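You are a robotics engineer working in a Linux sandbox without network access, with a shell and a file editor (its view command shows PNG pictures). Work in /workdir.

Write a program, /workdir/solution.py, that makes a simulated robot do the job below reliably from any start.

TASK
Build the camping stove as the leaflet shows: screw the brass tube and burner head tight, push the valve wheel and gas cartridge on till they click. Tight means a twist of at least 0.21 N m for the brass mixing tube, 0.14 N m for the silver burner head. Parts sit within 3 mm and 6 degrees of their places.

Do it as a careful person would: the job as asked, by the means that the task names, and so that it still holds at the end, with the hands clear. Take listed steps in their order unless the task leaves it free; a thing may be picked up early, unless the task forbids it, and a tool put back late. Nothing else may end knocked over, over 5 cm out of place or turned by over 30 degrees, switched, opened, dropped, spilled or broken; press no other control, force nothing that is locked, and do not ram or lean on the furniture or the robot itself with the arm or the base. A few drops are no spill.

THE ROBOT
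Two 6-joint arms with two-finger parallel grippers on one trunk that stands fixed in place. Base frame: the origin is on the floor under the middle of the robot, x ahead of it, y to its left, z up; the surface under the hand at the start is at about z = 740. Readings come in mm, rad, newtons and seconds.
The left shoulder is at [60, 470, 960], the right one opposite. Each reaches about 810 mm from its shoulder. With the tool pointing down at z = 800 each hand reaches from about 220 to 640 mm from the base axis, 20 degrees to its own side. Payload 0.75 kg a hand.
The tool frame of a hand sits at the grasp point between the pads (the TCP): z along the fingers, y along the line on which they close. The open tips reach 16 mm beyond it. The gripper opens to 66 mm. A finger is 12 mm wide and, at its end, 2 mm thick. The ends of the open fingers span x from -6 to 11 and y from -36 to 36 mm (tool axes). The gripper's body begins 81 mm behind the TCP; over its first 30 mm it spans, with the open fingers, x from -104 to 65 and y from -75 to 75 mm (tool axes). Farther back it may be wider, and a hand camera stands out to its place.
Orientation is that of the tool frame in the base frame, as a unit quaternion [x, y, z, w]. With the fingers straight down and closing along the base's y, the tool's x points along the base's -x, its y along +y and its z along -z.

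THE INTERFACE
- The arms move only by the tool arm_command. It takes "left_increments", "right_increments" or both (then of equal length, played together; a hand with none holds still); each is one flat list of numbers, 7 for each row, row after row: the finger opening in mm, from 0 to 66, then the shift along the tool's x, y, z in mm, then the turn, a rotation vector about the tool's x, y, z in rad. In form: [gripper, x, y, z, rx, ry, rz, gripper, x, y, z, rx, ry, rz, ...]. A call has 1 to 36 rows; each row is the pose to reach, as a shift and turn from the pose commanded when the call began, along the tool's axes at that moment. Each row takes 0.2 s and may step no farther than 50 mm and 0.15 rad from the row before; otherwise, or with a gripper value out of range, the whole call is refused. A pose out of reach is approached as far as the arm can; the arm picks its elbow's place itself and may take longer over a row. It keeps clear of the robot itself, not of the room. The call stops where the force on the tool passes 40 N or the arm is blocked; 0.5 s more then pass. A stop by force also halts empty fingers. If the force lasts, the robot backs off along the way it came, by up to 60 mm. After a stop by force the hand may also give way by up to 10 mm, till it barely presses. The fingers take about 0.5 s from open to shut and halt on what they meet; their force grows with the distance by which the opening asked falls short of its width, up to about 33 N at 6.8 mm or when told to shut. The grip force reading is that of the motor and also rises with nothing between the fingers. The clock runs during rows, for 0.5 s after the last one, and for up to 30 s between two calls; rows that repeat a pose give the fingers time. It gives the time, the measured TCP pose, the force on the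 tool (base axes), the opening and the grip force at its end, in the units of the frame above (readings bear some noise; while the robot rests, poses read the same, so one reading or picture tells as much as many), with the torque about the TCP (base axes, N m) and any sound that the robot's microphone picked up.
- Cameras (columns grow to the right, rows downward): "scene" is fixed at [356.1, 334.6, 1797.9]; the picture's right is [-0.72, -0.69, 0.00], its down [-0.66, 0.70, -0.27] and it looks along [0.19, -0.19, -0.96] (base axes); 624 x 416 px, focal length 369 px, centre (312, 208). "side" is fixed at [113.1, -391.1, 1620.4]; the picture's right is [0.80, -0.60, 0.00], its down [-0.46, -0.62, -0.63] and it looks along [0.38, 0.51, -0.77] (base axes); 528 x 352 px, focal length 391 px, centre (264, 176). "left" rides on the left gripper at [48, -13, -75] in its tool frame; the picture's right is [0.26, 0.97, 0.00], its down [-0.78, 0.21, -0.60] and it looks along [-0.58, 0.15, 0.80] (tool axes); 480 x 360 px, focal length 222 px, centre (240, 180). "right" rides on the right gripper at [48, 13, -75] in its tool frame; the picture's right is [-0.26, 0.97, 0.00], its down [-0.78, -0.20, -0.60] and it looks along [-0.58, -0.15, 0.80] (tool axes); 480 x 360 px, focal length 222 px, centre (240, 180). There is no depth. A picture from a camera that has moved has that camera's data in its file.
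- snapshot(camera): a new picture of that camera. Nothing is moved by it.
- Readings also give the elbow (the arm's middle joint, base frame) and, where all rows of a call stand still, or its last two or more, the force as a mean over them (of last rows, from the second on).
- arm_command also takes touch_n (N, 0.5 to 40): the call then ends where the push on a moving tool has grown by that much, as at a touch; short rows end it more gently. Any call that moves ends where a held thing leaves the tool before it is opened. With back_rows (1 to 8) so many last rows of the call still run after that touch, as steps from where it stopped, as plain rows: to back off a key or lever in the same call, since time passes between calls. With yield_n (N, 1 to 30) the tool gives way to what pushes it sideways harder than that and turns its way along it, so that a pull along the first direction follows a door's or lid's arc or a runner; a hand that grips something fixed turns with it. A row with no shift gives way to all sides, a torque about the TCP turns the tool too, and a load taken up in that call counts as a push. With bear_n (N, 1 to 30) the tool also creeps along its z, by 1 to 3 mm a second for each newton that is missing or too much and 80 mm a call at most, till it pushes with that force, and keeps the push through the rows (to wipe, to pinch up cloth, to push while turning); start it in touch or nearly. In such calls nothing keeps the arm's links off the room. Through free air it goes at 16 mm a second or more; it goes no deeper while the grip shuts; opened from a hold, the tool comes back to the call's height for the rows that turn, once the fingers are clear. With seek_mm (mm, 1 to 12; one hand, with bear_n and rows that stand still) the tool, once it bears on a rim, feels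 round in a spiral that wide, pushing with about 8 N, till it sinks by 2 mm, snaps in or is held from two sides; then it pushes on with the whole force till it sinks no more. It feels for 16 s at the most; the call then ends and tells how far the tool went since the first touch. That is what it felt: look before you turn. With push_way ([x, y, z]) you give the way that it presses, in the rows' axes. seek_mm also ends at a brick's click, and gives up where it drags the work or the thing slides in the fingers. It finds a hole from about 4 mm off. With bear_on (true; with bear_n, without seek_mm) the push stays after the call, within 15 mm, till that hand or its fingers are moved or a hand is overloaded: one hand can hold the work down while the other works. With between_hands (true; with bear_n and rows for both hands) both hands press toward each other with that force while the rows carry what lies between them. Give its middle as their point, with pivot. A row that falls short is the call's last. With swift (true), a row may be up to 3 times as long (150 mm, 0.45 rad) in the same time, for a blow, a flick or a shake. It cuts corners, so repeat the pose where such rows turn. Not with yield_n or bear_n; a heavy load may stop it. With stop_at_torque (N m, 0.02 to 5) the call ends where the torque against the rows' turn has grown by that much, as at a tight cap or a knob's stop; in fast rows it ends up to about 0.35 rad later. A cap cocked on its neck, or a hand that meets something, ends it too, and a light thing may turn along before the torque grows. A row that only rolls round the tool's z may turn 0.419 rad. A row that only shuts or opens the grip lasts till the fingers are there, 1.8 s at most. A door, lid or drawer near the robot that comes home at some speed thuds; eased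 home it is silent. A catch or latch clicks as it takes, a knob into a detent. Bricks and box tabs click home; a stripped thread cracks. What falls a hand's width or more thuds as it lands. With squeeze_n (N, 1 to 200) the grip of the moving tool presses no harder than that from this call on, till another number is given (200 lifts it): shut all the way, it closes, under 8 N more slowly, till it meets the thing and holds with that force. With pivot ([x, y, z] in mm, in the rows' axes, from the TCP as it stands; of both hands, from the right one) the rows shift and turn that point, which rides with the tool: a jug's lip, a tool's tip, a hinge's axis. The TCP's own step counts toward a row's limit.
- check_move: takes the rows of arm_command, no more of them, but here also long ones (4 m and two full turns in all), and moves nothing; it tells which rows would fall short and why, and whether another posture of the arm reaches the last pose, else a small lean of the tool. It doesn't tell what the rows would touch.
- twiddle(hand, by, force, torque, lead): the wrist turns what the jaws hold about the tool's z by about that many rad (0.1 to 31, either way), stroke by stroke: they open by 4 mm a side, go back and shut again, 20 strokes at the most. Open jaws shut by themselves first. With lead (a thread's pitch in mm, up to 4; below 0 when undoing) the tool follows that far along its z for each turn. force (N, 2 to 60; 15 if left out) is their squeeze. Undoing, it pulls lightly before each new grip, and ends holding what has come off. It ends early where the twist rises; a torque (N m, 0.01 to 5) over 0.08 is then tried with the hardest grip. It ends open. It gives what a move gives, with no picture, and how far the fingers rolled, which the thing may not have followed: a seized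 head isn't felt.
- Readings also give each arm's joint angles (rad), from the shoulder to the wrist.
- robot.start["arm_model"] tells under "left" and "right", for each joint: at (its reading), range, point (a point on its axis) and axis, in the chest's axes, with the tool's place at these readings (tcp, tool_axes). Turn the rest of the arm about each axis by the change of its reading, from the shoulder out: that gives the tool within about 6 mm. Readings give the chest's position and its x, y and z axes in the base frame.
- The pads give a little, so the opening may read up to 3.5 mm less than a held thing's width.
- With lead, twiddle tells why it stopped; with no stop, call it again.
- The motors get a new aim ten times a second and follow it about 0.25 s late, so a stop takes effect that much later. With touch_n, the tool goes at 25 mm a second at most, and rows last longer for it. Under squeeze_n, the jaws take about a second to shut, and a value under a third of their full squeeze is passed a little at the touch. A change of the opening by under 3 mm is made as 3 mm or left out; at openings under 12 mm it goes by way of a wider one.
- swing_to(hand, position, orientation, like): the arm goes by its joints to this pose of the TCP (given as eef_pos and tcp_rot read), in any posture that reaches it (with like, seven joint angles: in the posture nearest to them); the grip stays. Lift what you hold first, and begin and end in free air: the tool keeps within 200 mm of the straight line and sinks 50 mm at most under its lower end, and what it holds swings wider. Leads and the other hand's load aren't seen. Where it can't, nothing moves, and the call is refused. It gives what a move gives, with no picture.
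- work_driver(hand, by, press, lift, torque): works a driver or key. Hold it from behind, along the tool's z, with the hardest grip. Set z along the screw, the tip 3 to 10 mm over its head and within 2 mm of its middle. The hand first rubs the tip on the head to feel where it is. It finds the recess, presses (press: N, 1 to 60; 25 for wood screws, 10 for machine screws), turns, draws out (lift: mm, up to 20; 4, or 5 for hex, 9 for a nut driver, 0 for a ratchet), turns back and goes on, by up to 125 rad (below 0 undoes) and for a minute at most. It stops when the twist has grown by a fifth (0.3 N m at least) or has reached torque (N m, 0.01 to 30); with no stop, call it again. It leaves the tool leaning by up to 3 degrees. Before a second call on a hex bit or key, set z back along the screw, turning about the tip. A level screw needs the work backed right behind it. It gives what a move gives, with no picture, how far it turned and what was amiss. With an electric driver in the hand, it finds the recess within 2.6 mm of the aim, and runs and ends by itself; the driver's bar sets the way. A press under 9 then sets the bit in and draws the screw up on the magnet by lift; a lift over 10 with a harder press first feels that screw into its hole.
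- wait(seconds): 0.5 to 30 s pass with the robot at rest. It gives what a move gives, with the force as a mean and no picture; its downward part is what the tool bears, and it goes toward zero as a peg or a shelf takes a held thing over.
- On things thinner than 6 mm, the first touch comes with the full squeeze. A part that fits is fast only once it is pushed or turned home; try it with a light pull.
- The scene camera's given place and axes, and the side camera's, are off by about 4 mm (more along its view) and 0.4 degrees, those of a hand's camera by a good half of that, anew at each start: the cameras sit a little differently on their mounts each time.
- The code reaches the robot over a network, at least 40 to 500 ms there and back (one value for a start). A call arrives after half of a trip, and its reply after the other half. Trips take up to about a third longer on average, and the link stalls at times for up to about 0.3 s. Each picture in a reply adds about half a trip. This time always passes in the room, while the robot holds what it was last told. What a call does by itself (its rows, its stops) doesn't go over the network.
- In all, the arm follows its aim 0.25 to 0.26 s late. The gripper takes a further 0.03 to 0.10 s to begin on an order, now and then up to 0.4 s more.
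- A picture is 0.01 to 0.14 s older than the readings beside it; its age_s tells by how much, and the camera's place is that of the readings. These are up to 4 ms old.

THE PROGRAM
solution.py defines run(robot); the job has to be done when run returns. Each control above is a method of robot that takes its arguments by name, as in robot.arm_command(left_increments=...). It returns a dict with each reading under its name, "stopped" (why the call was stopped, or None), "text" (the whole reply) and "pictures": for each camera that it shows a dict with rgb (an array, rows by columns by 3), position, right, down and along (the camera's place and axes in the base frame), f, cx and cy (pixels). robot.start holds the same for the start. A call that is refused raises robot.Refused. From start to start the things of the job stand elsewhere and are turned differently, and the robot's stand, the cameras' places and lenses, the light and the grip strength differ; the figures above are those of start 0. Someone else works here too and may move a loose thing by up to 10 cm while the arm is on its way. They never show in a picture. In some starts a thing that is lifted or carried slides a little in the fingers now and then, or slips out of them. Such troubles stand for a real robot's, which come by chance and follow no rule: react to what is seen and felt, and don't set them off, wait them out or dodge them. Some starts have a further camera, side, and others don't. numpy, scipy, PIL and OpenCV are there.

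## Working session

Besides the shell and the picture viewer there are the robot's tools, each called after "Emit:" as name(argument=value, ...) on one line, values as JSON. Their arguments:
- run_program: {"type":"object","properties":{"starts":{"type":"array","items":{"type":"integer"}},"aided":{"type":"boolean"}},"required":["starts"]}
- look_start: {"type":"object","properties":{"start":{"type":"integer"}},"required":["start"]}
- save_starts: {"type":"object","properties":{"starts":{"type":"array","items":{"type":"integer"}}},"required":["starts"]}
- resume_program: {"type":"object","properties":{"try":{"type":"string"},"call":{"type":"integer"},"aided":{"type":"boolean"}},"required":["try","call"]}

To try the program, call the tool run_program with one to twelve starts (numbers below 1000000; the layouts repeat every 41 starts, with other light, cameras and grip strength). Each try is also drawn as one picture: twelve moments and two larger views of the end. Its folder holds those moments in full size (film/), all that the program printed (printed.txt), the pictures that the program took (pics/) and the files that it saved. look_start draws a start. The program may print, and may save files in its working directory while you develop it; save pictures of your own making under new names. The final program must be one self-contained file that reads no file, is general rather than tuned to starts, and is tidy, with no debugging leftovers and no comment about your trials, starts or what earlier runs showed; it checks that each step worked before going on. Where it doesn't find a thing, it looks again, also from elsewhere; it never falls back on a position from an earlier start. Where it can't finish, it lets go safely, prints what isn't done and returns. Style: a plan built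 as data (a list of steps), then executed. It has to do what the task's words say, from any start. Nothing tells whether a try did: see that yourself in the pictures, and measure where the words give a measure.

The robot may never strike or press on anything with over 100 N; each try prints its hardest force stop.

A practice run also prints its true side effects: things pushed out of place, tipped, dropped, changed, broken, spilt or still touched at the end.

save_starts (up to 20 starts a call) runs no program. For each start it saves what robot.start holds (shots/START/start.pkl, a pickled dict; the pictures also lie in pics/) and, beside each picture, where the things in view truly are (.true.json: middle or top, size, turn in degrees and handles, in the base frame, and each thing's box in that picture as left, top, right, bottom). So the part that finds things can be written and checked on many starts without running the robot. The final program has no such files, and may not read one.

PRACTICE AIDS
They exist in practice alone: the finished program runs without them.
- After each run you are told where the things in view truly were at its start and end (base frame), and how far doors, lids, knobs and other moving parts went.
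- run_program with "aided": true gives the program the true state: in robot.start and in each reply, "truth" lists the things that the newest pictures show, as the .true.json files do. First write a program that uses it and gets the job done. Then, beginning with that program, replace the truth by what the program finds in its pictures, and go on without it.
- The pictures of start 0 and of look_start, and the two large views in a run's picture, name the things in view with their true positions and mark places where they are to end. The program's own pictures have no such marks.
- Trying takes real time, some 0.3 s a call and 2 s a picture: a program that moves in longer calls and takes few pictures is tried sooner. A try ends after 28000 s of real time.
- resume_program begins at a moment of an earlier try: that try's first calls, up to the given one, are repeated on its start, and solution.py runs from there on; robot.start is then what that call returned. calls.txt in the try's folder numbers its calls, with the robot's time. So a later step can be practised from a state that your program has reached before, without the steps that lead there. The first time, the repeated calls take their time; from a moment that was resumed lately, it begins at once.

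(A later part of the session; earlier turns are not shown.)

```bash
cd /workdir; cat src/i_skill.py
```

```text
# ---------------------------------------------------------------- taking and carrying
class Carrier:
    """Takes parts, passes them on and sets them down."""

    def __init__(self, robot):
        self.robot, self.bench = robot, Bench(robot)
        self.things, self.planner, self.finder = self.bench.things, Planner(self.bench), Finder(self.bench)

    def hover(self, arm, T, near=None):
        """Takes a hand through free air to a pose, in a posture like near."""
        q = arm.solve(T, near)
        try:
            if q is None:
                raise Trouble(f"the {arm.side} hand can't reach that far")
            self.bench.travel(arm, q)
        except Trouble:
            self.planner.awkward += [(arm, near)] * (near is not None)
            raise

    def pick(self, thing, way):
        """Takes a part in the planned way: from where it stands, or from the other hand."""
        arm, giver, out = way.arm, thing.holder, way_out(thing)
        if giver is arm:
            return
        self.seize(thing, way)
        if giver:
            self.withdraw(giver, SORTS[thing.shape].opening)
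            self.bench.park(giver)
        else:
            arm.glide(pose(out) @ arm.tool(), pace=0.4, free=False)
            NOTE("lifted", thing.T[2, 3], arm.gap)

    def seize(self, thing, way):
        """Shuts a hand on a part."""
        arm, bench, sort, giver = way.arm, self.bench, SORTS[thing.shape], thing.holder
        thing.relabel(way.turn)
        if not giver:
            bench.park(bench.other(arm))
        arm.opening = sort.opening
        self.hover(arm, thing.T @ way.grasp @ shift(z=-45), way.q)
        for back in (12, 0) if sort.flat else (20, 8, 0):
            picture = bench.look(arm)
            # A plate shows only its edge from here; the fingers will set it straight.
            if not sort.flat and not bench.measure(arm, picture, thing, sort.doubt, least=0.35):
                thing.lose()
                raise Trouble(f"the {thing.name} isn't where it was")
            arm.glide(thing.T @ way.grasp @ shift(z=-back), pace=0.5)
        arm.settle(thing.T @ way.grasp)
        arm.grip(0)
        NOTE("pick", arm.side, thing.name, "gap", arm.gap, "off", gap(thing.T @ way.grasp, arm.tool()) * [1, 1, 1, 57, 57, 57])
        arm.least_gap = max(0.25, sort.width - 4.5)
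        if not arm.least_gap < arm.gap < sort.width + 2:
            if not giver:
                thing.lose()
            raise Trouble(f"the fingers shut to {arm.gap:.0f} mm on the {thing.name}")
        self.take(arm, thing)

    def take(self, arm, thing):
        """Notes that the hand holds a part, which the fingers have centred and set straight."""
        rest = inv(arm.tool()) @ thing.T
        held = put(inv(rest), PADS) * [SORTS[thing.shape].flat, 0, 1]
        at = put(rest, held) * [1, 0, 1]
        rest = pose(R=rot(np.cross(rest[:3, 1] * np.sign(rest[1, 1]), EY))) @ rest
        rest[:3, 3] += at - put(rest, held)
        thing.bearer, thing.rest, arm.held = arm, rest, thing
        thing.cov = self.in_hand(thing, 0.6, 0.8)

    def in_hand(self, thing, slide, swing):
        """The doubt about a held part that may slide (mm) and swing (degrees) between the pads."""
        return carried(spread(slide, 0.2, slide, 0.3, swing, 0.3), pose(-PADS) @ thing.rest)

    def check_hold(self, arm, picture, slide=1.2):
        """Sees how the held part sits in the fingers: about as it did, or slid."""
        thing = arm.held
        near, far = (self.bench.fit(arm, picture, thing, cov=thing.cov + self.in_hand(thing, *doubt))
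                     for doubt in ((slide, 2.5), (4, 7)))
        TRACE("near", arm, near)
        TRACE("far", arm, far)
        fit = far if far.support > near.support + 0.07 else near
        if fit.support > 0.33:
            thing.rest, thing.cov = thing.rest @ nudge(fit.x), fit.cov

    def withdraw(self, arm, opening):
        """Opens the hand and backs it away."""
        arm.held, before = None, arm.gap
        arm.relax()
        arm.grip(opening)
        PEEK(self, arm, "open")
        tool = arm.tool()
        if arm.gap - before < 4:  # the fingers barely clear the part
            arm.glide(tool @ shift(z=-9), partly=True, pace=0.2, free=False)
            PEEK(self, arm, "9")
            arm.glide(tool @ shift(z=-18), partly=True, pace=0.2, free=False)
            PEEK(self, arm, "18")
        arm.glide(tool @ shift(z=-45), partly=True, pace=0.5, free=False)

    def let_go(self, thing, bearer, cov, T):
        arm = thing.holder
        thing.lay(bearer, cov, T)
        self.withdraw(arm, SORTS[thing.shape].opening)

    def set_down(self, thing, way):
        """Stands the held part on the board."""
        arm = way.arm
        self.hover(arm, pose(LIFT) @ way.T @ inv(thing.rest), way.q)
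        self.check_hold(arm, self.bench.look(arm))
        arm.glide(shift(z=5) @ way.T @ inv(thing.rest), pace=0.5)
        for depth in (3, 6, 9):
            arm.glide(shift(z=-depth) @ way.T @ inv(thing.rest), pace=0.25, free=False)
            if thing.T[2, 3] - way.T[2, 3] > 2 - depth:
                break
        NOTE("set down", thing.name, gap(way.T, thing.T))
        self.let_go(thing, None, spread(2, 2, 0.2, 0.2, 0.2, 2), pose([*thing.T[:2, 3], way.T[2, 3]], way.T[:3, :3]))

    def pass_on(self, thing, giving, taking):
        """Hands a part from one hand to the other."""
        self.hover(giving.arm, giving.T @ inv(thing.rest), giving.q)
        self.check_hold(giving.arm, self.bench.look(giving.arm))
        self.pick(thing, taking)

    def fetch(self, thing, seat):
        """Gets a part into a hand that can bring it to its seat; gives the way to hold it there."""
        planner, flat = self.planner, SORTS[thing.shape].flat
        sets = planner.options(thing, seat.T, seat.out)
        for way in sets.values():
            way.cost += 2.5 * (flat and blind(way.grasp))
        for patience in (3, np.inf):
            takes = planner.takes(thing)
            held = planner.options(thing, seat.T, seat.out, planner.present(thing)) if thing.holder else sets
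            if not takes or not sets:
                break
            cost, take, way = planner.direct(takes, held)
            if cost > patience + sum(min(way.cost for way in ways.values()) for ways in (takes, sets)):
                relay, first, stop = (planner.meeting if flat else planner.halt)(thing, takes, sets)
                NOTE("relay", relay, "direct", cost)
                if relay + 1 < cost:
                    self.pick(thing, first)
                    if flat:
                        self.pass_on(thing, *stop)
                    else:
                        self.set_down(thing, stop)
                    continue
            if take:
                NOTE("direct", cost, "stretch", way.arm.chain.stretch(way.arm.chain.tool(way.q)), "tilt", np.arccos(-way.grasp[2, 2]) / DEG)
                self.pick(thing, take)
                return way
        raise Trouble(f"no hand can bring the {thing.name} to its place")


# ---------------------------------------------------------------- fitting parts together
NESTED = spread(0.7, 0.7, 0.4, 0.15, 0.15, 0.5)


class Seat:
    """Where a part belongs on its bearer. It meets the rim that high (mm along z), and is inside below that.

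    coaxing lists the moves that lead it over the rim: to a depth (with a turn), or with a force.
    """

    def __init__(self, bearer, rest, rim, inside, coaxing):
        self.bearer, self.rest, self.rim, self.inside, self.coaxing = bearer, rest, rim, inside, coaxing
        self.lift = LIFT * (1 - self.T[2, 2])
        self.out = self.T[:3, 2] * (rim + 8) + self.lift

    @property
    def T(self):
        return self.bearer.T @ self.rest

    def contains(self, thing, margin=0):
        return np.linalg.norm(gap(self.T, thing.T)[:3]) < self.rim + margin

    def holds(self, off, lenience):
        """Whether a part that is off its seat by this shift and turn counts as sitting right."""
        return (np.abs(off) < lenience * np.array([2.5, 2.5, 2.0, 8 * DEG, 2.7 * DEG, np.inf])).all()


class Fitter(Carrier):
    """Leads parts into their seats and brings them home."""

    def sight(self, arm, seat):
        """Looks where the stove is; gives the picture."""
        bench = self.bench
        picture = bench.look(arm)
        bench.measure(arm, picture, self.things["body"], NESTED, least=0.4)
        if seat.bearer.shape is DISH:
            bench.measure(arm, picture, seat.bearer, spread(0.2, 0.2, 0.1, 0.1, 0.1, 0.5), least=0.4)
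        return picture

    def toward(self, thing, seat, aim, height, angle=0.0, **options):
        """Brings the held part to a spot beside its seat's axis; gives where it is then."""
        thing.holder.glide(seat.T @ shift(*aim, height) @ turn(EZ, angle) @ inv(thing.rest), partly=True, **options)
        NOTE("  toward", aim, height, "->", gap(seat.T, thing.T) * [1, 1, 1, 57, 57, 57], thing.holder.reading("wrist_force"))
        return gap(seat.T, thing.T)[:3]

    def push(self, thing, seat, force):
        """Pushes the held part along its seat's axis with a force; gives where it is then.

        A level part is pushed high up and held down, lest it prise the stove up.
        """
        arm, at, level = thing.holder, gap(seat.T, thing.T), 1 - seat.T[2, 2]
        q = arm.solve(seat.T @ shift(*at[:2] / 2, at[2] - 1) @ inv(thing.rest), arm.q)
        point = put(inv(arm.tool()), thing.T[:3, 3] + 50 * level * EZ)
        arm.bear(arm.q if q is None else q, -force * seat.T[:3, 2] - 3 * level * EZ, point)
        NOTE("  push", force, "->", gap(seat.T, thing.T) * [1, 1, 1, 57, 57, 57], arm.reading("wrist_force"))
        return gap(seat.T, thing.T)[:3]

    def gate(self, thing, way, seat):
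        """The tool's pose from which the held part goes straight toward its seat; as far out as is easy."""
        arm = way.arm
        for far in (60, 45, 30, 16):
            T = pose(seat.lift) @ seat.T @ shift(z=seat.rim + far) @ inv(thing.rest)
            q = arm.solve(T, way.q)
            if q is not None and self.planner.strain(arm, q) < self.planner.strain(arm, way.q) + 1 \
                    and self.bench.clearance(arm, q, load=(thing.shape, thing.rest)) > 7:
                break
        return T

    def insert(self, thing, way, seat):
        """Leads the held part into its seat. Where it stands on the rim, the next likeliest spot is tried."""
        arm, flat = way.arm, SORTS[thing.shape].flat
        thing.relabel(inv(way.turn))
        spots, play = lattice((-6, 6), (-6, 6), 0, 0.25)[..., :2], np.array([1.7 if flat else 1.2, 1.2])
        odds, (aim, drift) = (1 + ((spots / play) ** 2).sum(2)) ** -2, np.zeros((2, 2))
        self.hover(arm, self.gate(thing, way, seat), way.q)
        self.check_hold(arm, self.sight(arm, seat))
        self.toward(thing, seat, aim, seat.rim + 10, pace=0.4)
        for n in range(10):
            self.toward(thing, seat, aim - drift, seat.rim + 5, pace=0.3)
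            self.check_hold(arm, self.sight(arm, seat), 0.4 if n else 1.2)
            arm.settle(seat.T @ shift(*aim - drift, seat.rim + 3), thing.rest, slack=(0.6, 0.45, 1.5))
            NOTE("  try", n, aim, drift, gap(seat.T, thing.T)[:3])
            stops = []
            for kind, amount, angle in seat.coaxing:
                if kind == "depth":
                    stops.append(self.toward(thing, seat, aim - drift, seat.rim - amount, angle, pace=0.2, free=False))
                else:
                    stops.append(self.push(thing, seat, amount))
                if stops[-1][2] < seat.inside:
                    # A plate may have gone down beside its socket.
                    if not flat or abs(stops[-1][1]) < 3.2:
                        return
                    break
            for at in stops:
                odds *= 1 - 0.6 * np.exp(-(((spots - at[:2]) / play) ** 4).sum(2))
            drift = (drift + 0.4 * (stops[0][:2] - aim).clip(-2, 2)).clip(-2, 2)
            aim = spots.reshape(-1, 2)[cv2.GaussianBlur(odds, (0, 0), 3.5).argmax()]
            arm.relax()
            self.toward(thing, seat, stops[0][:2], seat.rim + 8, pace=0.4, free=False)
        raise Trouble(f"the {thing.name} doesn't go into its seat")

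    def hold(self, thing):
        """Sees to it that a hand holds a part where it is."""
        if not thing.holder:
            ways = self.planner.options(thing, thing.T, 0 * LIFT).values()
            if not ways:
                raise Trouble(f"no hand gets at the {thing.name}")
            way = min(ways, key=lambda way: way.cost)
            self.seize(thing, way)
            thing.relabel(inv(way.turn))
            self.bench.listen()

    def leave(self, thing, seat):
        """Lets go of a part in its seat, and sees that it stays there; if in doubt, from other sides too."""
        arm = thing.holder
        self.let_go(thing, seat.bearer, SORTS[thing.shape].doubt, seat.T)
        found = [self.seat_fit(arm, self.sight(arm, seat), thing, seat)]
        if found[0] is None or not seat.holds(found[0], 1.5):
            found = self.look_round(arm, {thing: seat})[thing]
        if not self.judge(thing, seat, found):
            raise Trouble(f"the {thing.name} doesn't sit right")

    def seat_fit(self, arm, picture, thing, seat):
        """How far a part is off its seat by a picture, or None; a plate has the play to lean to either side."""
        pivot, flat = shift(z=4), SORTS[thing.shape].flat
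        doubt = carried(spread(0.6, 0.4, 1 if flat else 2.5, 1.5, 4, 1.0), inv(pivot))
        fits = [self.bench.fit(arm, picture, thing, seat.T @ pivot @ turn(EX, lean * DEG) @ inv(pivot), doubt)
                for lean in ((-4.5, 0, 4.5) if flat else (0,))]
        fit = max(fits, key=lambda fit: fit.support)
        TRACE(thing.name, arm, fit)
        NOTE("seated", thing.name, gap(seat.T, arm.camera() @ fit.T) * [1, 1, 1, 57, 57, 57], np.sqrt(np.diag(fit.cov)[[2, 4]]) * [1, 57], fit.support)
        return gap(seat.T, arm.camera() @ fit.T) if fit.support > 0.42 and fit.count > 20 else None

    def look_round(self, arm, seats):
        """Looks at some parts in their seats from above and from two sides; gives what each view tells of each."""
        bench, found = self.bench, {thing: [] for thing in seats}
        point = np.mean([seat.T[:3, 3] for seat in seats.values()], 0) + [0, 0, 30]
        bench.park(bench.other(arm))
        arm.opening = 66.0
        for heading, tilt in ((0.8, 0.2), (0, -0.4), (-0.8, 0.2)):
            if bench.visit(arm, point, heading, tilt, 190):
                picture = self.sight(arm, next(iter(seats.values())))
                for thing, seat in seats.items():
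                    found[thing].append(self.seat_fit(arm, picture, thing, seat))
        return found

    def judge(self, thing, seat, found):
        """Notes where a part is by some views, and tells whether it sits right."""
        seen = [off for off in found if off is not None]
        if not seen:
            thing.lose()
            return False
        off = np.median(seen, 0)
        thing.lay(seat.bearer, spread(0.4, 0.4, 0.4, 1, 1, 0.5), seat.T @ nudge(off))
        NOTE("judged", thing.name, off * [1, 1, 1, 57, 57, 57], len(seen))
        return seat.holds(off, 1 if len(seen) > 1 else 1.5)

    def lay_in(self, thing, seat):
        """Lets a part down to the floor of its seat."""
        if not thing.holder:
            self.hold(thing)
            self.toward(thing, seat, (0, 0), 2, pace=0.2, free=False)
        self.push(thing, seat, 5)
        self.leave(thing, seat)

    def screw_on(self, thing, seat, thread, twist, least):
        """Stands a part on its thread and screws it down, if possible to twist, and at least to least (N m)."""
        if thing.holder:
            self.push(thing, seat, 5)
            self.let_go(thing, seat.bearer, spread(0.3, 0.3, 1, 0.3, 0.3, 0.01), seat.T @ shift(z=thread))
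        reached = self.screw(thing, seat, twist)
        NOTE("most", reached)
        if reached < least:
            raise Trouble(f"the {thing.name} has only come to {reached:.2f} N m")
        thing.lay(seat.bearer, FIRM, seat.T)

    def swing(self, arm, axis, tool, start, end, **options):
        """Takes the tool round the z axis of a frame, between two angles from its pose tool."""
        q, path = arm.q, []
        for angle in np.linspace(start, end, int(abs(end - start) / 0.05) + 2)[1:]:
            q = arm.solve(axis @ turn(EZ, angle) @ inv(axis) @ tool, q)
            if q is None:
                break
            path.append(q)
        if path:
            arm.follow(path, **options)

    def twist(self, arm):
        """The twist that the hand puts on an upright part: the torque on its last joint, less the friction."""
        along = arm.chain.tool(arm.q)[:3, 2]
        torques = [arm.reading("moment") @ along]
        while abs(np.mean(torques)) > 0.15 + 0.025 * len(torques) and len(torques) < 6:
            arm.note(self.robot.wait(seconds=0.5))
            torques.append(arm.reading("moment") @ along)
        return (np.mean(torques) * np.sign(along[2]) - 0.04) / abs(along[2])

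    def screw(self, thing, seat, goal):
        """Turns a part that stands on its thread, stroke by stroke, till the twist is goal; gives the most that it was."""
        sort, bench = SORTS[thing.shape], self.bench
        _, way, span = self.planner.stroke(thing)
        if way is None:
            raise Trouble(f"no hand can turn the {thing.name}")
        arm, most, spent = way.arm, 0.0, 0.0
        NOTE("stroke", arm.side, span, "tilt", np.arccos(-way.grasp[2, 2]) / DEG, way.q)
        bench.park(bench.other(arm))
        arm.opening = sort.opening
        self.hover(arm, way.T @ way.grasp @ shift(z=-15), way.q)
        for _ in range(int(45 / span)):
            if not bench.measure(arm, self.sight(arm, seat), thing, spread(0.2, 0.2, 1, 0.3, 0.3, 0.01), least=0.33):
                thing.lose()
                raise Trouble(f"the {thing.name} isn't on its thread")
            height, axis = gap(seat.T, thing.T)[2], pose(thing.T[:3, 3])
            tool = axis @ way.turn @ way.grasp
            arm.glide(tool, pace=0.4)
            arm.settle(tool)
            arm.grip(0)
            angle = twist = 0.0
            while angle < span and most < goal:
                step = min(1.0 if height > 3 else 0.15 if twist > 0.09 else 0.35, span - angle + 1e-6)
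                self.swing(arm, axis, shift(z=-3 if height > 1.5 else -1) @ tool, -angle, -angle - step, pace=0.6, free=False)
                angle, twist = angle + step, self.twist(arm)
                NOTE("   turn", angle, "h", height, "twist", twist, "lag", (arm.aim - arm.q - arm.lag[:, 0])[5] * 1e3, gap(axis @ turn(EZ, -angle) @ inv(axis) @ tool, arm.tool())[:3], arm.reading("wrist_force"))
                spent += step * (twist > 0.12)
                if height < 2.8 or spent > 1.5:
                    most = max(most, twist)
            arm.relax()
            arm.grip(sort.opening)
            if most >= goal or spent > 3:
                break
            self.swing(arm, axis, shift(z=1) @ tool, -angle, 0)
        self.withdraw(arm, sort.opening)
        return most

    def click_on(self, thing, seat):
        """Leaves the wheel on its stem and pushes on its top with shut fingers till it snaps home.

        The stove gives way till its gas socket rests on the board, and is eased back afterward.
        """
        if thing.holder:
            self.toward(thing, seat, (0, 0), -1, pace=0.2, free=False)
            self.let_go(thing, seat.bearer, FIRM, seat.T)
        if self.bench.snapped():
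            return
        way = min(self.planner.options(thing, thing.T, 0 * LIFT).values(), key=lambda way: way.cost, default=None)
        if way is None:
            raise Trouble(f"no hand can push the {thing.name}")
        arm, R, hinge = way.arm, (way.T @ way.grasp)[:3, :3], seat.bearer.T @ shift(0, -50, 4)
        tip = np.array([3.2 - np.clip(30 * R[2, 0], -5.7, 5.7), 0, 17])

        def touching(lean, depth):
            top = put(hinge @ turn(EX, lean * DEG) @ inv(hinge) @ thing.T, (0, 0, 16.85 - depth))
            return pose(top - R @ tip, R)

        self.bench.park(self.bench.other(arm))
        arm.opening = SORTS[thing.shape].opening
        self.hover(arm, touching(0, -25), way.q)
        if not self.bench.measure(arm, self.sight(arm, seat), thing, spread(0.5, 0.5, 1.5, 0.5, 0.5, 0.01), least=0.3):
            thing.lose()
            raise Trouble(f"the {thing.name} isn't on its stem")
        arm.grip(0)
        arm.glide(touching(0, -5), pace=0.4)
        arm.settle(touching(0, -5))
        with suppress(Stopped):
            for lean in (0, 3, 6, 9):
                arm.glide(touching(lean, 2), pace=0.2, free=False)
            q = arm.q
            for force in range(12, 40, 3):
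                if not self.bench.snapped():
                    arm.bear(q, rot(EX * 5 * DEG) @ -EZ * force, tip)
                    NOTE("  thumb", force, gap(arm.tool(q), arm.tool())[:3], arm.reading("wrist_force"))
        arm.relax()
        for lean, depth in ((6, -1), (3, -1), (0, -1), (0, -30)):
            arm.glide(touching(lean, depth), pace=0.2 if depth > -5 else 0.5, free=False)
        if not self.bench.snapped():
            raise Trouble(f"the {thing.name} doesn't click")
        thing.lay(seat.bearer, FIRM, seat.T)

    def plug_in(self, thing, seat):
        """Pushes the cartridge till it snaps home, and lays it on the board."""
        again = not thing.holder
        self.hold(thing)
        with suppress(Stopped):
            for force in range(8, 39, 2):
                if self.bench.snapped() or self.push(thing, seat, force)[2] < -3.5:
                    break
        if not (again or self.bench.snapped()):
            raise Trouble(f"the {thing.name} doesn't click")
        PEEK(self, thing.holder, "snapped")
        self.push(thing, seat, 3)
        PEEK(self, thing.holder, "eased")
        self.leave(thing, seat)
```

```bash
cd /workdir; cat src/e_arm.py src/j_plan.py src/x_dev.py
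```

```text
# ---------------------------------------------------------------- one arm
DOWN = pose(R=np.diag([-1.0, 1.0, -1.0]))


class Trouble(Exception):
    """Something went wrong that calls for another attempt."""


class Stopped(Trouble):
    """A move was cut short."""


class Arm:
    """An arm that learns how its readings err and how far its joints lag behind their commands.

    error holds the joints' offsets (6), their give under the arm's weight (2), the shift of the
    board (3), the camera's seat (6), and what is left in the present posture (6).
    """

    LASTING = np.r_[[0.015, 0.02, 0.02, 0.03, 0.035, 0.03], 0.002, 0.004, 8, 8, 6, 1.3, 1.0, 2.5, [0.003] * 3]
    PASSING = np.r_[[0.35] * 3, [0.002] * 3]
    BANDS = np.array([2.7, 14, 5.5, 2.5, 4.5, 3.5]) * 1e-3  # friction holds a joint within these
    SCATTER = np.array([1.1, 1.8, 2.3, 2.2, 3.2, 2.0]) * 1e-3  # and this is how evenly it lands
    STIFFNESS = np.array([80, 265, 227, 10, 37, 10.4])  # N m for each rad by which a joint is held back
    SAG = 0.0024  # rad for each N m of the arm's own weight

    def __init__(self, robot, side):
        self.robot, self.side, self.reply = robot, side, robot.start
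        self.chain = Chain(robot.start, side)
        self.aim = self.q = self.read()
        self.mount = inv(self.chain.tool(self.q)) @ Picture(robot.start["pictures"][side]).given
        self.parking = self.chain.solve(shift(290, 490 * np.sign(self.chain.shoulder[1]), 1040) @ DOWN)
        self.board = np.eye(4)
        self.opening, self.squeeze = 66.0, 200
        self.held, self.least_gap = None, 0.0
        self.heard, self.haste = "", 1.0
        self.error = np.zeros(23)
        self.cov = np.diag(np.r_[self.LASTING, self.PASSING] ** 2)
        self.lag = np.c_[np.zeros(6), self.BANDS]
        self.lag_cov = np.array([np.diag([0.007, 0.25 * band]) ** 2 for band in self.BANDS])
        self.way = np.zeros(6)

    def reading(self, name):
        return np.array(self.reply[f"{self.side}_{name}"])

    @property
    def gap(self):
        return float(self.reading("finger_gap"))

    def read(self):
        """The joint angles, refined by the more finely given position."""
        q = self.reading("joint angles")[Chain.USED]
        J, miss = self.chain.jacobian(q)[:3], self.reading("eef_pos") - self.chain.tool(q)[:3, 3]
        return q + J.T @ np.linalg.solve(J @ J.T + 1e4 * np.eye(3), miss)

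    # Where the hand truly is, in the board's frame.
    def offsets(self, q, error):
        return error[:6] + np.r_[0, error[6:8] * self.chain.torques(q), 0, 0, 0]

    def tool(self, q=None, error=None):
        q, error = self.q if q is None else q, self.error if error is None else error
        T = self.chain.tool(q + self.offsets(q, error))
        return inv(self.board) @ shift(*error[8:11]) @ T @ nudge(error[17:])

    def seat(self, error=None):
        return self.mount @ nudge((self.error if error is None else error)[11:17])

    def camera(self, error=None):
        return self.tool(error=error) @ self.seat(error)

    def bearing(self, point):
        """The direction in which a point lies from the shoulder."""
        x, y, _ = point - put(inv(self.board), self.chain.shoulder)
        return np.arctan2(y, x)

    def distance(self, point):
        """How far a point is from the shoulder."""
        return np.linalg.norm(put(self.board, point) - self.chain.shoulder)

    def solve(self, T, near=None):
        """The readings at which the tool has the pose T, or None where the arm can't take it."""
        goal = shift(*-self.error[8:11]) @ self.board @ T @ inv(nudge(self.error[17:]))
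        if self.chain.stretch(goal) > 603:
            return None
        q = self.chain.solve(goal, near)
        q = q - self.offsets(q, self.error)
        inside = (q > self.chain.low + 0.04).all() and (q < self.chain.high - 0.04).all()
        return q if inside and abs(q[4]) > 0.12 else None

    def expect(self):
        """How the board, as the camera sees it, shifts with the errors."""
        here = self.camera()
        steps = 1e-5 * np.eye(23)
        return np.array([gap(inv(here), inv(self.camera(self.error + d))) for d in steps]).T / 1e-5

    def learn(self, fit, J):
        gain = self.cov @ J.T @ fit.stiffness
        self.error = self.error + gain @ fit.x
        self.cov = self.cov - gain @ (fit.prior - fit.cov) @ gain.T

    def unsettle(self, distance):
        """Allows for the board having slid and turned by about so many mm."""
        self.cov[[0, 8, 9], [0, 8, 9]] += (distance * np.array([0.002, 1.2, 1.2])) ** 2

    # Moving.
    def give(self, q, force, point):
        """By how much the joints give way when a point of the tool exerts a force."""
        J, lever = self.chain.jacobian(q), self.chain.tool(q)[:3, :3] @ point
        return (J[:3].T @ force + J[3:].T @ np.cross(lever, force)) / 1000 / self.STIFFNESS

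    def holding(self, q):
        """The command that would hold the arm and its load in a posture, if it had no friction."""
        aim = q + self.lag[:, 0] - self.SAG * np.r_[0, self.chain.torques(q), 0, 0, 0]
        if self.held:
            aim += self.give(q, WEIGHTS.get(self.held.shape, 0) * EZ, put(self.held.rest, self.held.shape.ball[0]))
        return aim

    def begin(self):
        """Goes to the parking posture, and has it commanded outright, so that all later steps count from it."""
        self.follow([self.parking])
        T = self.chain.tool(self.parking)
        with suppress(self.robot.Refused):
            self.note(self.robot.swing_to(hand=self.side, position=T[:3, 3].tolist(),
                                          orientation=Rotation.from_matrix(T[:3, :3]).as_quat().tolist(),
                                          like=np.insert(self.parking, 2, 0).tolist()))
            self.aim, self.lag[:, 0] = self.parking, 0

    def note(self, reply):
        """Takes in new readings."""
        self.reply, before = reply, self.q
        self.q = self.read()
        self.heard += str(reply.get("heard") or "")
        keep = np.r_[np.ones(17), np.full(6, np.exp(-np.abs(self.q - before).sum()))]
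        self.error = self.error * keep
        self.cov = self.cov * np.outer(keep, keep) + np.diag((1 - keep ** 2) * np.r_[self.LASTING, self.PASSING] ** 2)

    def send(self, aims, **options):
        """Commands these joint angles, one row each."""
        for first in range(0, len(aims), 30):
            part, origin = aims[first:first + 30], self.chain.tool(self.aim)
            rows = [float(v) for q in part for v in (self.opening, *gap(origin, self.chain.tool(q)))]
            try:
                self.note(self.robot.arm_command(**{f"{self.side}_increments": rows}, **options))
            except self.robot.Refused as refusal:
                raise Trouble(f"a move of the {self.side} hand was refused: {refusal}") from None
            self.aim = part[-1]
            stopped, short = self.reply["stopped"], "out of reach" in self.reply["text"]
            if stopped or short:
                self.aim = self.q if stopped else self.holding(self.q) + self.way * self.lag[:, 1]
                self.haste = max(0.25, self.haste * (0.6 if "force" in str(stopped) else 1))
                self.way = np.zeros(6)
                self.lag_cov[:, 0, 0] += 0.005 ** 2
            if self.held and (self.gap < self.least_gap or "left the tool" in str(stopped)):
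                thing, self.held = self.held, None
                thing.lose()
                raise Trouble(f"the {thing.name} slipped out of the {self.side} hand")
            if stopped or short:
                raise Stopped(f"the {self.side} hand was stopped: {stopped or 'out of reach'}")

    def follow(self, path, pace=1.0, free=True):
        """Goes through these readings. Each joint's command leads by the lag that is expected."""
        path = np.array([self.q, *path])
        poses = [self.chain.tool(q) for q in path]
        steps = np.array([gap(A, B) for A, B in zip(poses, poses[1:])])
        reach = np.abs(np.diff(path, axis=0))
        cost = np.maximum(np.linalg.norm(steps[:, :3], axis=1) / 30, np.linalg.norm(steps[:, 3:], axis=1) / 0.11)
        cost = np.maximum(cost, np.maximum(reach[:, :3].sum(1) / 0.07, reach[:, 3:].sum(1) / 0.13))
        # In a stretched arm, friction reads as a great force, and more so at speed.
        limit = self.haste * np.clip([(602 - self.chain.stretch(T)) / 55 for T in poses[1:]], 0.25, 1)
        clock = np.r_[0, np.cumsum(cost / np.minimum(pace, limit))]
        ticks = [clock[-1]]
        for step in np.minimum(1, 0.2 * 1.6 ** np.minimum(np.arange(999), 9)):
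            if ticks[0] - step <= 0:
                break
            ticks.insert(0, ticks[0] - step)
        aims, last, at, moved = [], self.aim, self.q, np.zeros(6, bool)
        aim = last.clip(*(self.holding(self.q) + side * np.abs(self.lag[:, 1]) for side in (-1, 1)))
        for t in ticks:
            q = np.array([np.interp(t, clock, column) for column in path.T])
            go = np.abs(q - at) > 0.0008
            go |= moved & ((q - at) * self.way > 0)
            self.way = np.where(go, np.sign(q - at), self.way)
            aim = np.where(go, self.holding(q) + self.way * self.lag[:, 1], aim)
            aims += self.between(last, aim)
            last, at, moved = aim, np.where(go, q, at), moved | go
        travel = reach.sum(0)
        self.send(aims + [aim])
        if free:
            miss = aim - self.holding(self.q) - self.way * self.lag[:, 1]
            for j in np.flatnonzero(moved):
                h, P = np.array([1, self.way[j]]), self.lag_cov[j]
                P += np.diag([0.002 ** 2 * min(travel.sum(), 2) + 0.0004 ** 2, (0.03 * self.BANDS[j]) ** 2])
                gain = P @ h / (h @ P @ h + (self.SCATTER[j] + 0.01 * min(travel[j], 0.1)) ** 2)
                self.lag[j] += gain * miss[j]
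                P -= np.outer(gain, h @ P)

    def between(self, a, b):
        """Rows from a to b that are short enough."""
        step = gap(self.chain.tool(a), self.chain.tool(b))
        n = int(max(np.linalg.norm(step[:3]) / 47, np.linalg.norm(step[3:]) / 0.14)) + 1
        return [a + (b - a) * (k + 1) / n for k in range(n)]

    def line(self, T, start=None):
        """The readings along a straight way of the tool to T, and whether the arm gets all the way."""
        q = self.q if start is None else start
        A = self.tool(q)
        step = gap(A, T)
        n = int(max(np.linalg.norm(step[:3]) / 8, np.linalg.norm(step[3:]) / 0.05)) + 1
        path = []
        for k in range(n):
            q = self.solve(A @ nudge(step * (k + 1) / n), q)
            if q is None:
                break
            path.append(q)
        return path, len(path) == n

    def glide(self, T, partly=False, **options):
        """Moves the tool straight to T, or, if partly will do, as far as it gets."""
        path, whole = self.line(T)
        if not (whole or partly):
            raise Trouble(f"the {self.side} hand can't reach that far")
        if path:
            self.follow(path, **options)

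    def relax(self):
        """Commands the posture that the arm has come to, so that it no longer presses."""
        aim = self.holding(self.q)
        self.send(list(np.linspace(self.aim, aim, int(np.abs(aim - self.aim).max() / 0.03) + 2)[1:]))
        self.way = np.zeros(6)

    def bear(self, q, force, point):
        """Commands the joints so far beyond the posture q that a point of the tool exerts this force."""
        give = self.give(q, force, point)
        aim = self.holding(q) + give + give.clip(-self.lag[:, 1], self.lag[:, 1])
        rows = max(3, int(np.abs(aim - self.aim).max() / 0.015))
        self.send([*np.linspace(self.aim, aim, rows + 1)[1:], aim, aim])

    def trim(self, goal, lead, slack):
        """The readings that best bring the frame lead (in the tool) to goal, and the present misfit.

        Each joint that moves adds its scatter, so only those are used that are worth it.
        """
        here = self.tool() @ lead
        miss = gap(here, goal) / slack
        J = np.array([gap(here, self.tool(self.q + d) @ lead) / slack for d in 1e-5 * np.eye(6)]).T / 1e-5
        noise = (J ** 2).sum(0) * self.SCATTER ** 2
        best = miss @ miss, np.zeros(6)
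        for used in itertools.product((0, 1), repeat=6):
            A = J * used
            step = np.linalg.solve(A.T @ A + np.eye(6) / 0.05 ** 2, A.T @ miss)
            cost = ((miss - J @ step) ** 2).sum() + 0.6 * noise @ used
            best = min(best, (cost, step), key=lambda pair: pair[0])
        return self.q + best[1], miss @ miss

    def settle(self, goal, lead=np.eye(4), slack=(0.7, 0.7, 0.9), tries=4):
        """Corrects the posture till the frame lead is about within slack (mm, its own axes) of goal."""
        for _ in range(tries):
            q, misfit = self.trim(goal, lead, np.r_[slack, [0.015] * 3])
            if misfit < 2 or np.abs(q - self.q).max() < 0.0008:
                break
            self.follow([q])
        if np.linalg.norm(gap(self.tool() @ lead, goal)[:3]) > 9:
            raise Trouble(f"the {self.side} hand doesn't get to where it should")

    def grip(self, opening, squeeze=200):
        """Opens or shuts the fingers; they press no harder than squeeze (N)."""
        self.opening = float(opening)
        self.send([self.aim] * 4, **({} if squeeze == self.squeeze else {"squeeze_n": squeeze}))
        self.squeeze = squeeze


# ---------------------------------------------------------------- the job
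# Ways to coax a part over its seat's rim: (to a depth in mm, or with a force in N; amount; turn in rad).
STRAIGHT = [("depth", 6, 0), ("depth", 9, 0), ("force", 7, 0)]
TURNING = [("depth", 6, 0), ("depth", 9, -0.12), ("depth", 10, 0.12), ("depth", 10, 0), ("force", 14, 0)]
LEVEL = [("depth", 3, 0), ("force", 3, 0), ("force", 6, 0), ("force", 9, 0)]

# The leaflet's steps: the part, what bears it, its seat (pose, rim, inside, coaxing), and how it is brought home.
Step = namedtuple("Step", "part bearer seat finish options", defaults=[{}])
PLAN = [
    Step("dish", "body", (shift(z=38.44) @ turn(EZ, np.pi / 2), 10.8, 2.5, STRAIGHT), Fitter.lay_in),
    Step("tube", "body", (shift(z=50.44), 12.3, 6.5, TURNING), Fitter.screw_on, dict(thread=3.7, twist=0.26, least=0.16)),
    # The head sits on the tube, so its twist goes through the tube's thread, too.
    Step("head", "body", (shift(z=76.4), 9, 6.9, TURNING), Fitter.screw_on, dict(thread=5.5, twist=0.3, least=0.26)),
    Step("wheel", "body", (shift(0, -94.1, 52.6), 9.9, 6, TURNING), Fitter.click_on),
    *[Step(f"pot arm {k + 1}", "dish", (ARM_MOUTHS[j] @ shift(z=-11), 11, 6.3, STRAIGHT), Fitter.lay_in)
      for k, j in enumerate((2, 0, 1))],
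    *[Step(f"petal {k + 1}", "dish", (PETAL_MOUTHS[j] @ shift(z=-10), 10, 5.3, STRAIGHT), Fitter.lay_in)
      for k, j in enumerate((3, 2, 1, 0, 4, 5))],
    Step("cartridge", "body", (shift(0, -112.6, 33) @ turn(EX, np.pi / 2), 8.4, 5.5, LEVEL), Fitter.plug_in),
]


class Builder(Fitter):
    """Gets ready, carries out the steps, and deals with what goes wrong."""

    def prepare(self):
        bench = self.bench
        for arm in bench.arms:
            arm.begin()
        self.finder.find_board()
        self.finder.survey()
        for arm in (bench.right, bench.left):
            self.attempt(lambda: self.calibrate(arm))
        for thing in self.things.values():
            thing.landmark = thing.shape is BOARD
            if thing.shape in (PETAL, POT_ARM):
                thing.rest = pose(thing.rest[:3, 3])
        if bench.left.board[0, 3] > 490:
            first = self.finder.cameras[self.finder.fixed[0]]
            self.attempt(lambda: self.draw_near(first))

    def calibrate(self, arm):
        """Looks at the stove and the racks from several sides, to learn how the readings err."""
        bench, seen = self.bench, 0
        bench.park(bench.other(arm))
        point = np.array([0, 50 if arm is bench.left else -30, 20])
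        for heading, distance in ((0, 340), (1.0, 300), (-1.0, 290), (0, 230), (1.9, 260), (-1.9, 260), (-0.5, 200)):
            seen += bench.visit(arm, point, heading, 0.1, distance) and bench.look(arm).located
        if seen < 3:
            raise Trouble(f"the {arm.side} hand doesn't recognise the stove")

    def draw_near(self, first):
        """Swings a far board toward the robot by a rack, till the hands reach the stove's far side.

        first is where the scene camera was at first in the board's frame; the stove goes 44 mm.
        """
        bench, arm, camera = self.bench, self.bench.left, self.finder.fixed[0]
        tool, corner = pinch(ARM_RACKS[-1][:3, 3] + 3 * EZ, 0), shift(165, -500)
        bench.park(bench.right)
        arm.opening = 30.0
        self.hover(arm, tool @ shift(z=-75))
        for back in (20, 0):
            bench.look(arm)
            arm.glide(tool @ shift(z=-back), pace=0.5)
        arm.settle(tool)
        arm.grip(0)
        if not 9 < arm.gap < 16:
            raise Trouble("the fingers haven't got the board's rack")
        force, middle = 3.0, np.array([0, -34, 0])
        try:
            while force < 25:
                picture, now = self.finder.overview(camera, slid=4)
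                left = 44.5 - np.linalg.norm(put(first @ inv(now), middle) - middle)
                NOTE("pull", force, left, gap(inv(first), inv(now)) * [1, 1, 1, 57, 57, 57], gap(tool, arm.tool()) * [1, 1, 1, 57, 57, 57], arm.reading("wrist_force"))
                before = arm.tool()[:3, 3]
                if left < 2 or np.linalg.norm(before - tool[:3, 3]) > 85:
                    break
                lever, start, step = before - corner[:3, 3], tool[:3, 3] - corner[:3, 3], min(8, 1.3 * left)
                angle = np.arctan2(np.cross(start, lever)[2], start @ lever) + step / np.linalg.norm(lever)
                q = arm.solve(corner @ turn(EZ, angle) @ inv(corner) @ tool, arm.q)
                if q is None:
                    break
                arm.bear(q, force * unit(np.cross(EZ, lever)) - 3 * EZ, PADS)
                force += 2.4 * (1 - np.linalg.norm(arm.tool()[:3, 3] - before) / step)
            arm.relax()
            arm.grip(30)
        finally:
            picture, now = self.finder.overview(camera, slid=4)
            bench.shift_board(picture.given @ inv(now))
            self.finder.cameras = {camera: now}
            for hand in bench.arms:
                hand.unsettle(2)
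        arm.glide(arm.tool() @ shift(z=-75), pace=0.5, free=False)

    def seat(self, step):
        return Seat(self.things[step.bearer], *step.seat)

    def carry_out(self, step):
        thing, seat = self.things[step.part], self.seat(step)
        NOTE("STEP", step.part)
        if thing.lost or not (SORTS[thing.shape].flat or thing.holder or seat.contains(thing)):
            self.finder.locate(thing)
        if thing.holder or not seat.contains(thing):
            way = self.fetch(thing, seat)
            self.bench.listen()
            self.insert(thing, way, seat)
        step.finish(self, thing, seat, **step.options)

    def review(self):
        """Looks over the parts that only stand in their sockets; gives the steps that have come undone."""
        NOTE("STEP", "review")
        steps = {self.things[step.part]: step for step in PLAN if step.bearer == "dish"}
        seats = {thing: self.seat(step) for thing, step in steps.items()}
        found = self.look_round(min(self.bench.arms, key=lambda arm: arm.distance(np.zeros(3))), seats)
        return [step for thing, step in steps.items() if not self.judge(thing, seats[thing], found[thing])]

    def attempt(self, action, step=None):
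        """Does something, with several attempts if need be."""
        for more in reversed(range(5)):
            try:
                return action()
            except Trouble as trouble:
                NOTE("TROUBLE", trouble)
                if not more:
                    raise
                print(f"Trying again: {trouble}.")
                self.back_off(step)

    def back_off(self, step):
        """Takes the hands out of the work; what is held stays held."""
        bench = self.bench
        for arm in sorted(bench.arms, key=lambda arm: arm.held is not None):
            with suppress(Trouble):
                if arm.held:
                    seat = self.seat(step)
                    out = seat.T[:3, 2] if seat.contains(arm.held, 6) else EZ
                    arm.relax()
                    arm.glide(pose(25 * out) @ arm.tool(), partly=True, pace=0.4, free=False)
                elif bench.clearance(arm, arm.q) < 15:
                    self.withdraw(arm, min(66, max(arm.opening, arm.gap + 18)))

    def clear_away(self):
        """Puts down what is still held and takes the hands away."""
        for arm in self.bench.arms:
            thing = arm.held
            for T in itertools.islice(self.planner.free_spots(thing), 30) if thing else ():
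                for way in self.planner.options(thing, T @ SORTS[thing.shape].rests[0], LIFT, self.planner.present(thing)).values():
                    with suppress(Trouble):
                        self.set_down(thing, way)
                if not arm.held:
                    break
            with suppress(Trouble):
                self.bench.park(arm)


def run(robot):
    builder, steps = Builder(robot), list(PLAN)
    try:
        builder.prepare()
        for _ in range(3):
            if steps:
                while steps:
                    builder.attempt(lambda: builder.carry_out(steps[0]), steps[0])
                    steps.pop(0)
                steps = builder.attempt(builder.review)
    except Trouble as trouble:
        print(f"Stopping: {trouble}.")
        builder.back_off(steps[0] if steps else None)
    builder.clear_away()
    print(f"Not done: {', '.join(step.part for step in steps)}." if steps else "The stove is built.")


import pickle, time, traceback, builtins
_NF=[]
def say(*a):
    if not _NF: _NF.append(open('notes.txt','w'))
    builtins.print(*a,file=_NF[0],flush=True)
LOG=[]; VERB=[1]; TAG=['']; BENCH=[None]; CLOCK=dict(calls=0.,pics=0.)
np.set_printoptions(precision=2,suppress=True,linewidth=170)
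def TRACE(tag,arm,fit):
    say(f'  {arm.side[0] if arm else "-"} {tag} n{fit.count} sup{fit.support:.2f} z{fit.surprise:.1f}',np.r_[fit.x[:3],fit.x[3:]/DEG] if tag!='look' else (lambda g:np.r_[g[:3],g[3:]/DEG])(gap(inv(fit.start),inv(fit.T))),f'#{len(LOG)-hasattr(fit.picture,"rec")}')
    p=fit.picture; B=BENCH[0]
    if not hasattr(p,'rec'):
        p.rec=dict(rgb=p.rgb,f=p.f,fits=[],tag=TAG[0],given=p.given,t=now(),side=None); LOG.append(p.rec)
    if arm: p.rec.update(side=arm.side,q=arm.q,gap=arm.gap,cam=arm.camera(),tool=arm.tool(),otool=B.other(arm).tool(),ogap=B.other(arm).gap,things={n:t.T for n,t in B.things.items()},error=arm.error)
    p.rec['fits'].append((tag,fit.T,fit.linear(*fit.visible())[0].astype(np.float32) if fit.count>0 else np.zeros((0,2)),fit.support))
def now(): return max(x.reply["time_s"] for x in BENCH[0].arms)
def NOTE(*a):
    if a[0]=='STEP': TAG[0]=a[1]; checkpoint(WORKER[0],a[1].replace(' ',''))
    say(f'[{now():.0f}]',*[np.round(x,2) if isinstance(x,float) else x for x in a])
def PEEK(W,arm,what):
    if TAG[0]!='cartridge': return
    B=W.bench; p=B.picture(arm.side); t=B.things['cartridge']; b=B.things['body']; seat=Seat(b,*PLAN[-1].seat)
    f=B.fit(arm,p,t,cov=spread(2,3,2,3,2,.01)); g=B.fit(arm,p,b,cov=spread(1,1,2,2,1,1)); TRACE('peek',arm,f); TRACE('peekbody',arm,g)
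    NOTE('peek',what,'can',gap(seat.T,arm.camera()@f.T)[:5]*[1,1,1,57,57],'body',gap(np.eye(4),arm.camera()@g.T)*[1,1,1,57,57,57],'gap',arm.gap,arm.reading('gripper_force'),'tool',arm.tool()[:3,3])
class Counted:
    def __init__(s,r): s._r=r; s.n=0; s.start=r.start; s.Refused=r.Refused
    def __getattr__(s,k):
        f=getattr(s._r,k)
        def g(*a,**kw):
            t=time.monotonic(); out=f(*a,**kw); s.n+=1; CLOCK['pics' if k=='snapshot' else 'calls']+=time.monotonic()-t
            o=[l for l in out.get('text','').split('\n') if not l.startswith(('left_','right_','chest','time')) and 'joints allow' not in l and 'stops so far' not in l and l.strip()] if k!='snapshot' else []
            if o: say(f'  !! call {s.n} {k} t={out.get("time_s")}',o)
            return out
        return g
def _ids(): return {k:v for k,v in globals().items() if isinstance(v,(Shape,type))}
DONE=set(); WORKER=[None]
def checkpoint(W,name):
    while name in DONE: name+='+'
    DONE.add(name); ids={id(v):k for k,v in _ids().items()}; ids[id(W.robot)]='ROBOT'
    class P(pickle.Pickler):
        def persistent_id(s,o): return ids.get(id(o))
    P(open(f'ck_{name}.pkl','wb')).dump((W,W.robot.n)); say('CHECKPOINT',name,'call',W.robot.n)
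def resume(robot,run,name):
    import glob
    ids=_ids(); ids['ROBOT']=robot
    class U(pickle.Unpickler):
        def persistent_load(s,k): return ids[k]
    W,n=U(open(glob.glob(f'/workdir/runs/{run}*/ck_{name}.pkl')[0],'rb')).load(); robot.n=n; BENCH[0]=W.bench; WORKER[0]=W
    return W
_init=Carrier.__init__
def _i(s,r): _init(s,r); BENCH[0]=s.bench; WORKER[0]=s
Carrier.__init__=_i
final_run=run
def run(robot):
    R=Counted(robot); t0=time.monotonic()
    try: main(R)
    except Exception as e: say(traceback.format_exc()); print('CRASH',repr(e)[:200])
    pickle.dump(LOG,open('log.pkl','wb'))
    say('real',time.monotonic()-t0,'cpu',time.process_time(),CLOCK,'calls',R.n,'pics',len(LOG))
```

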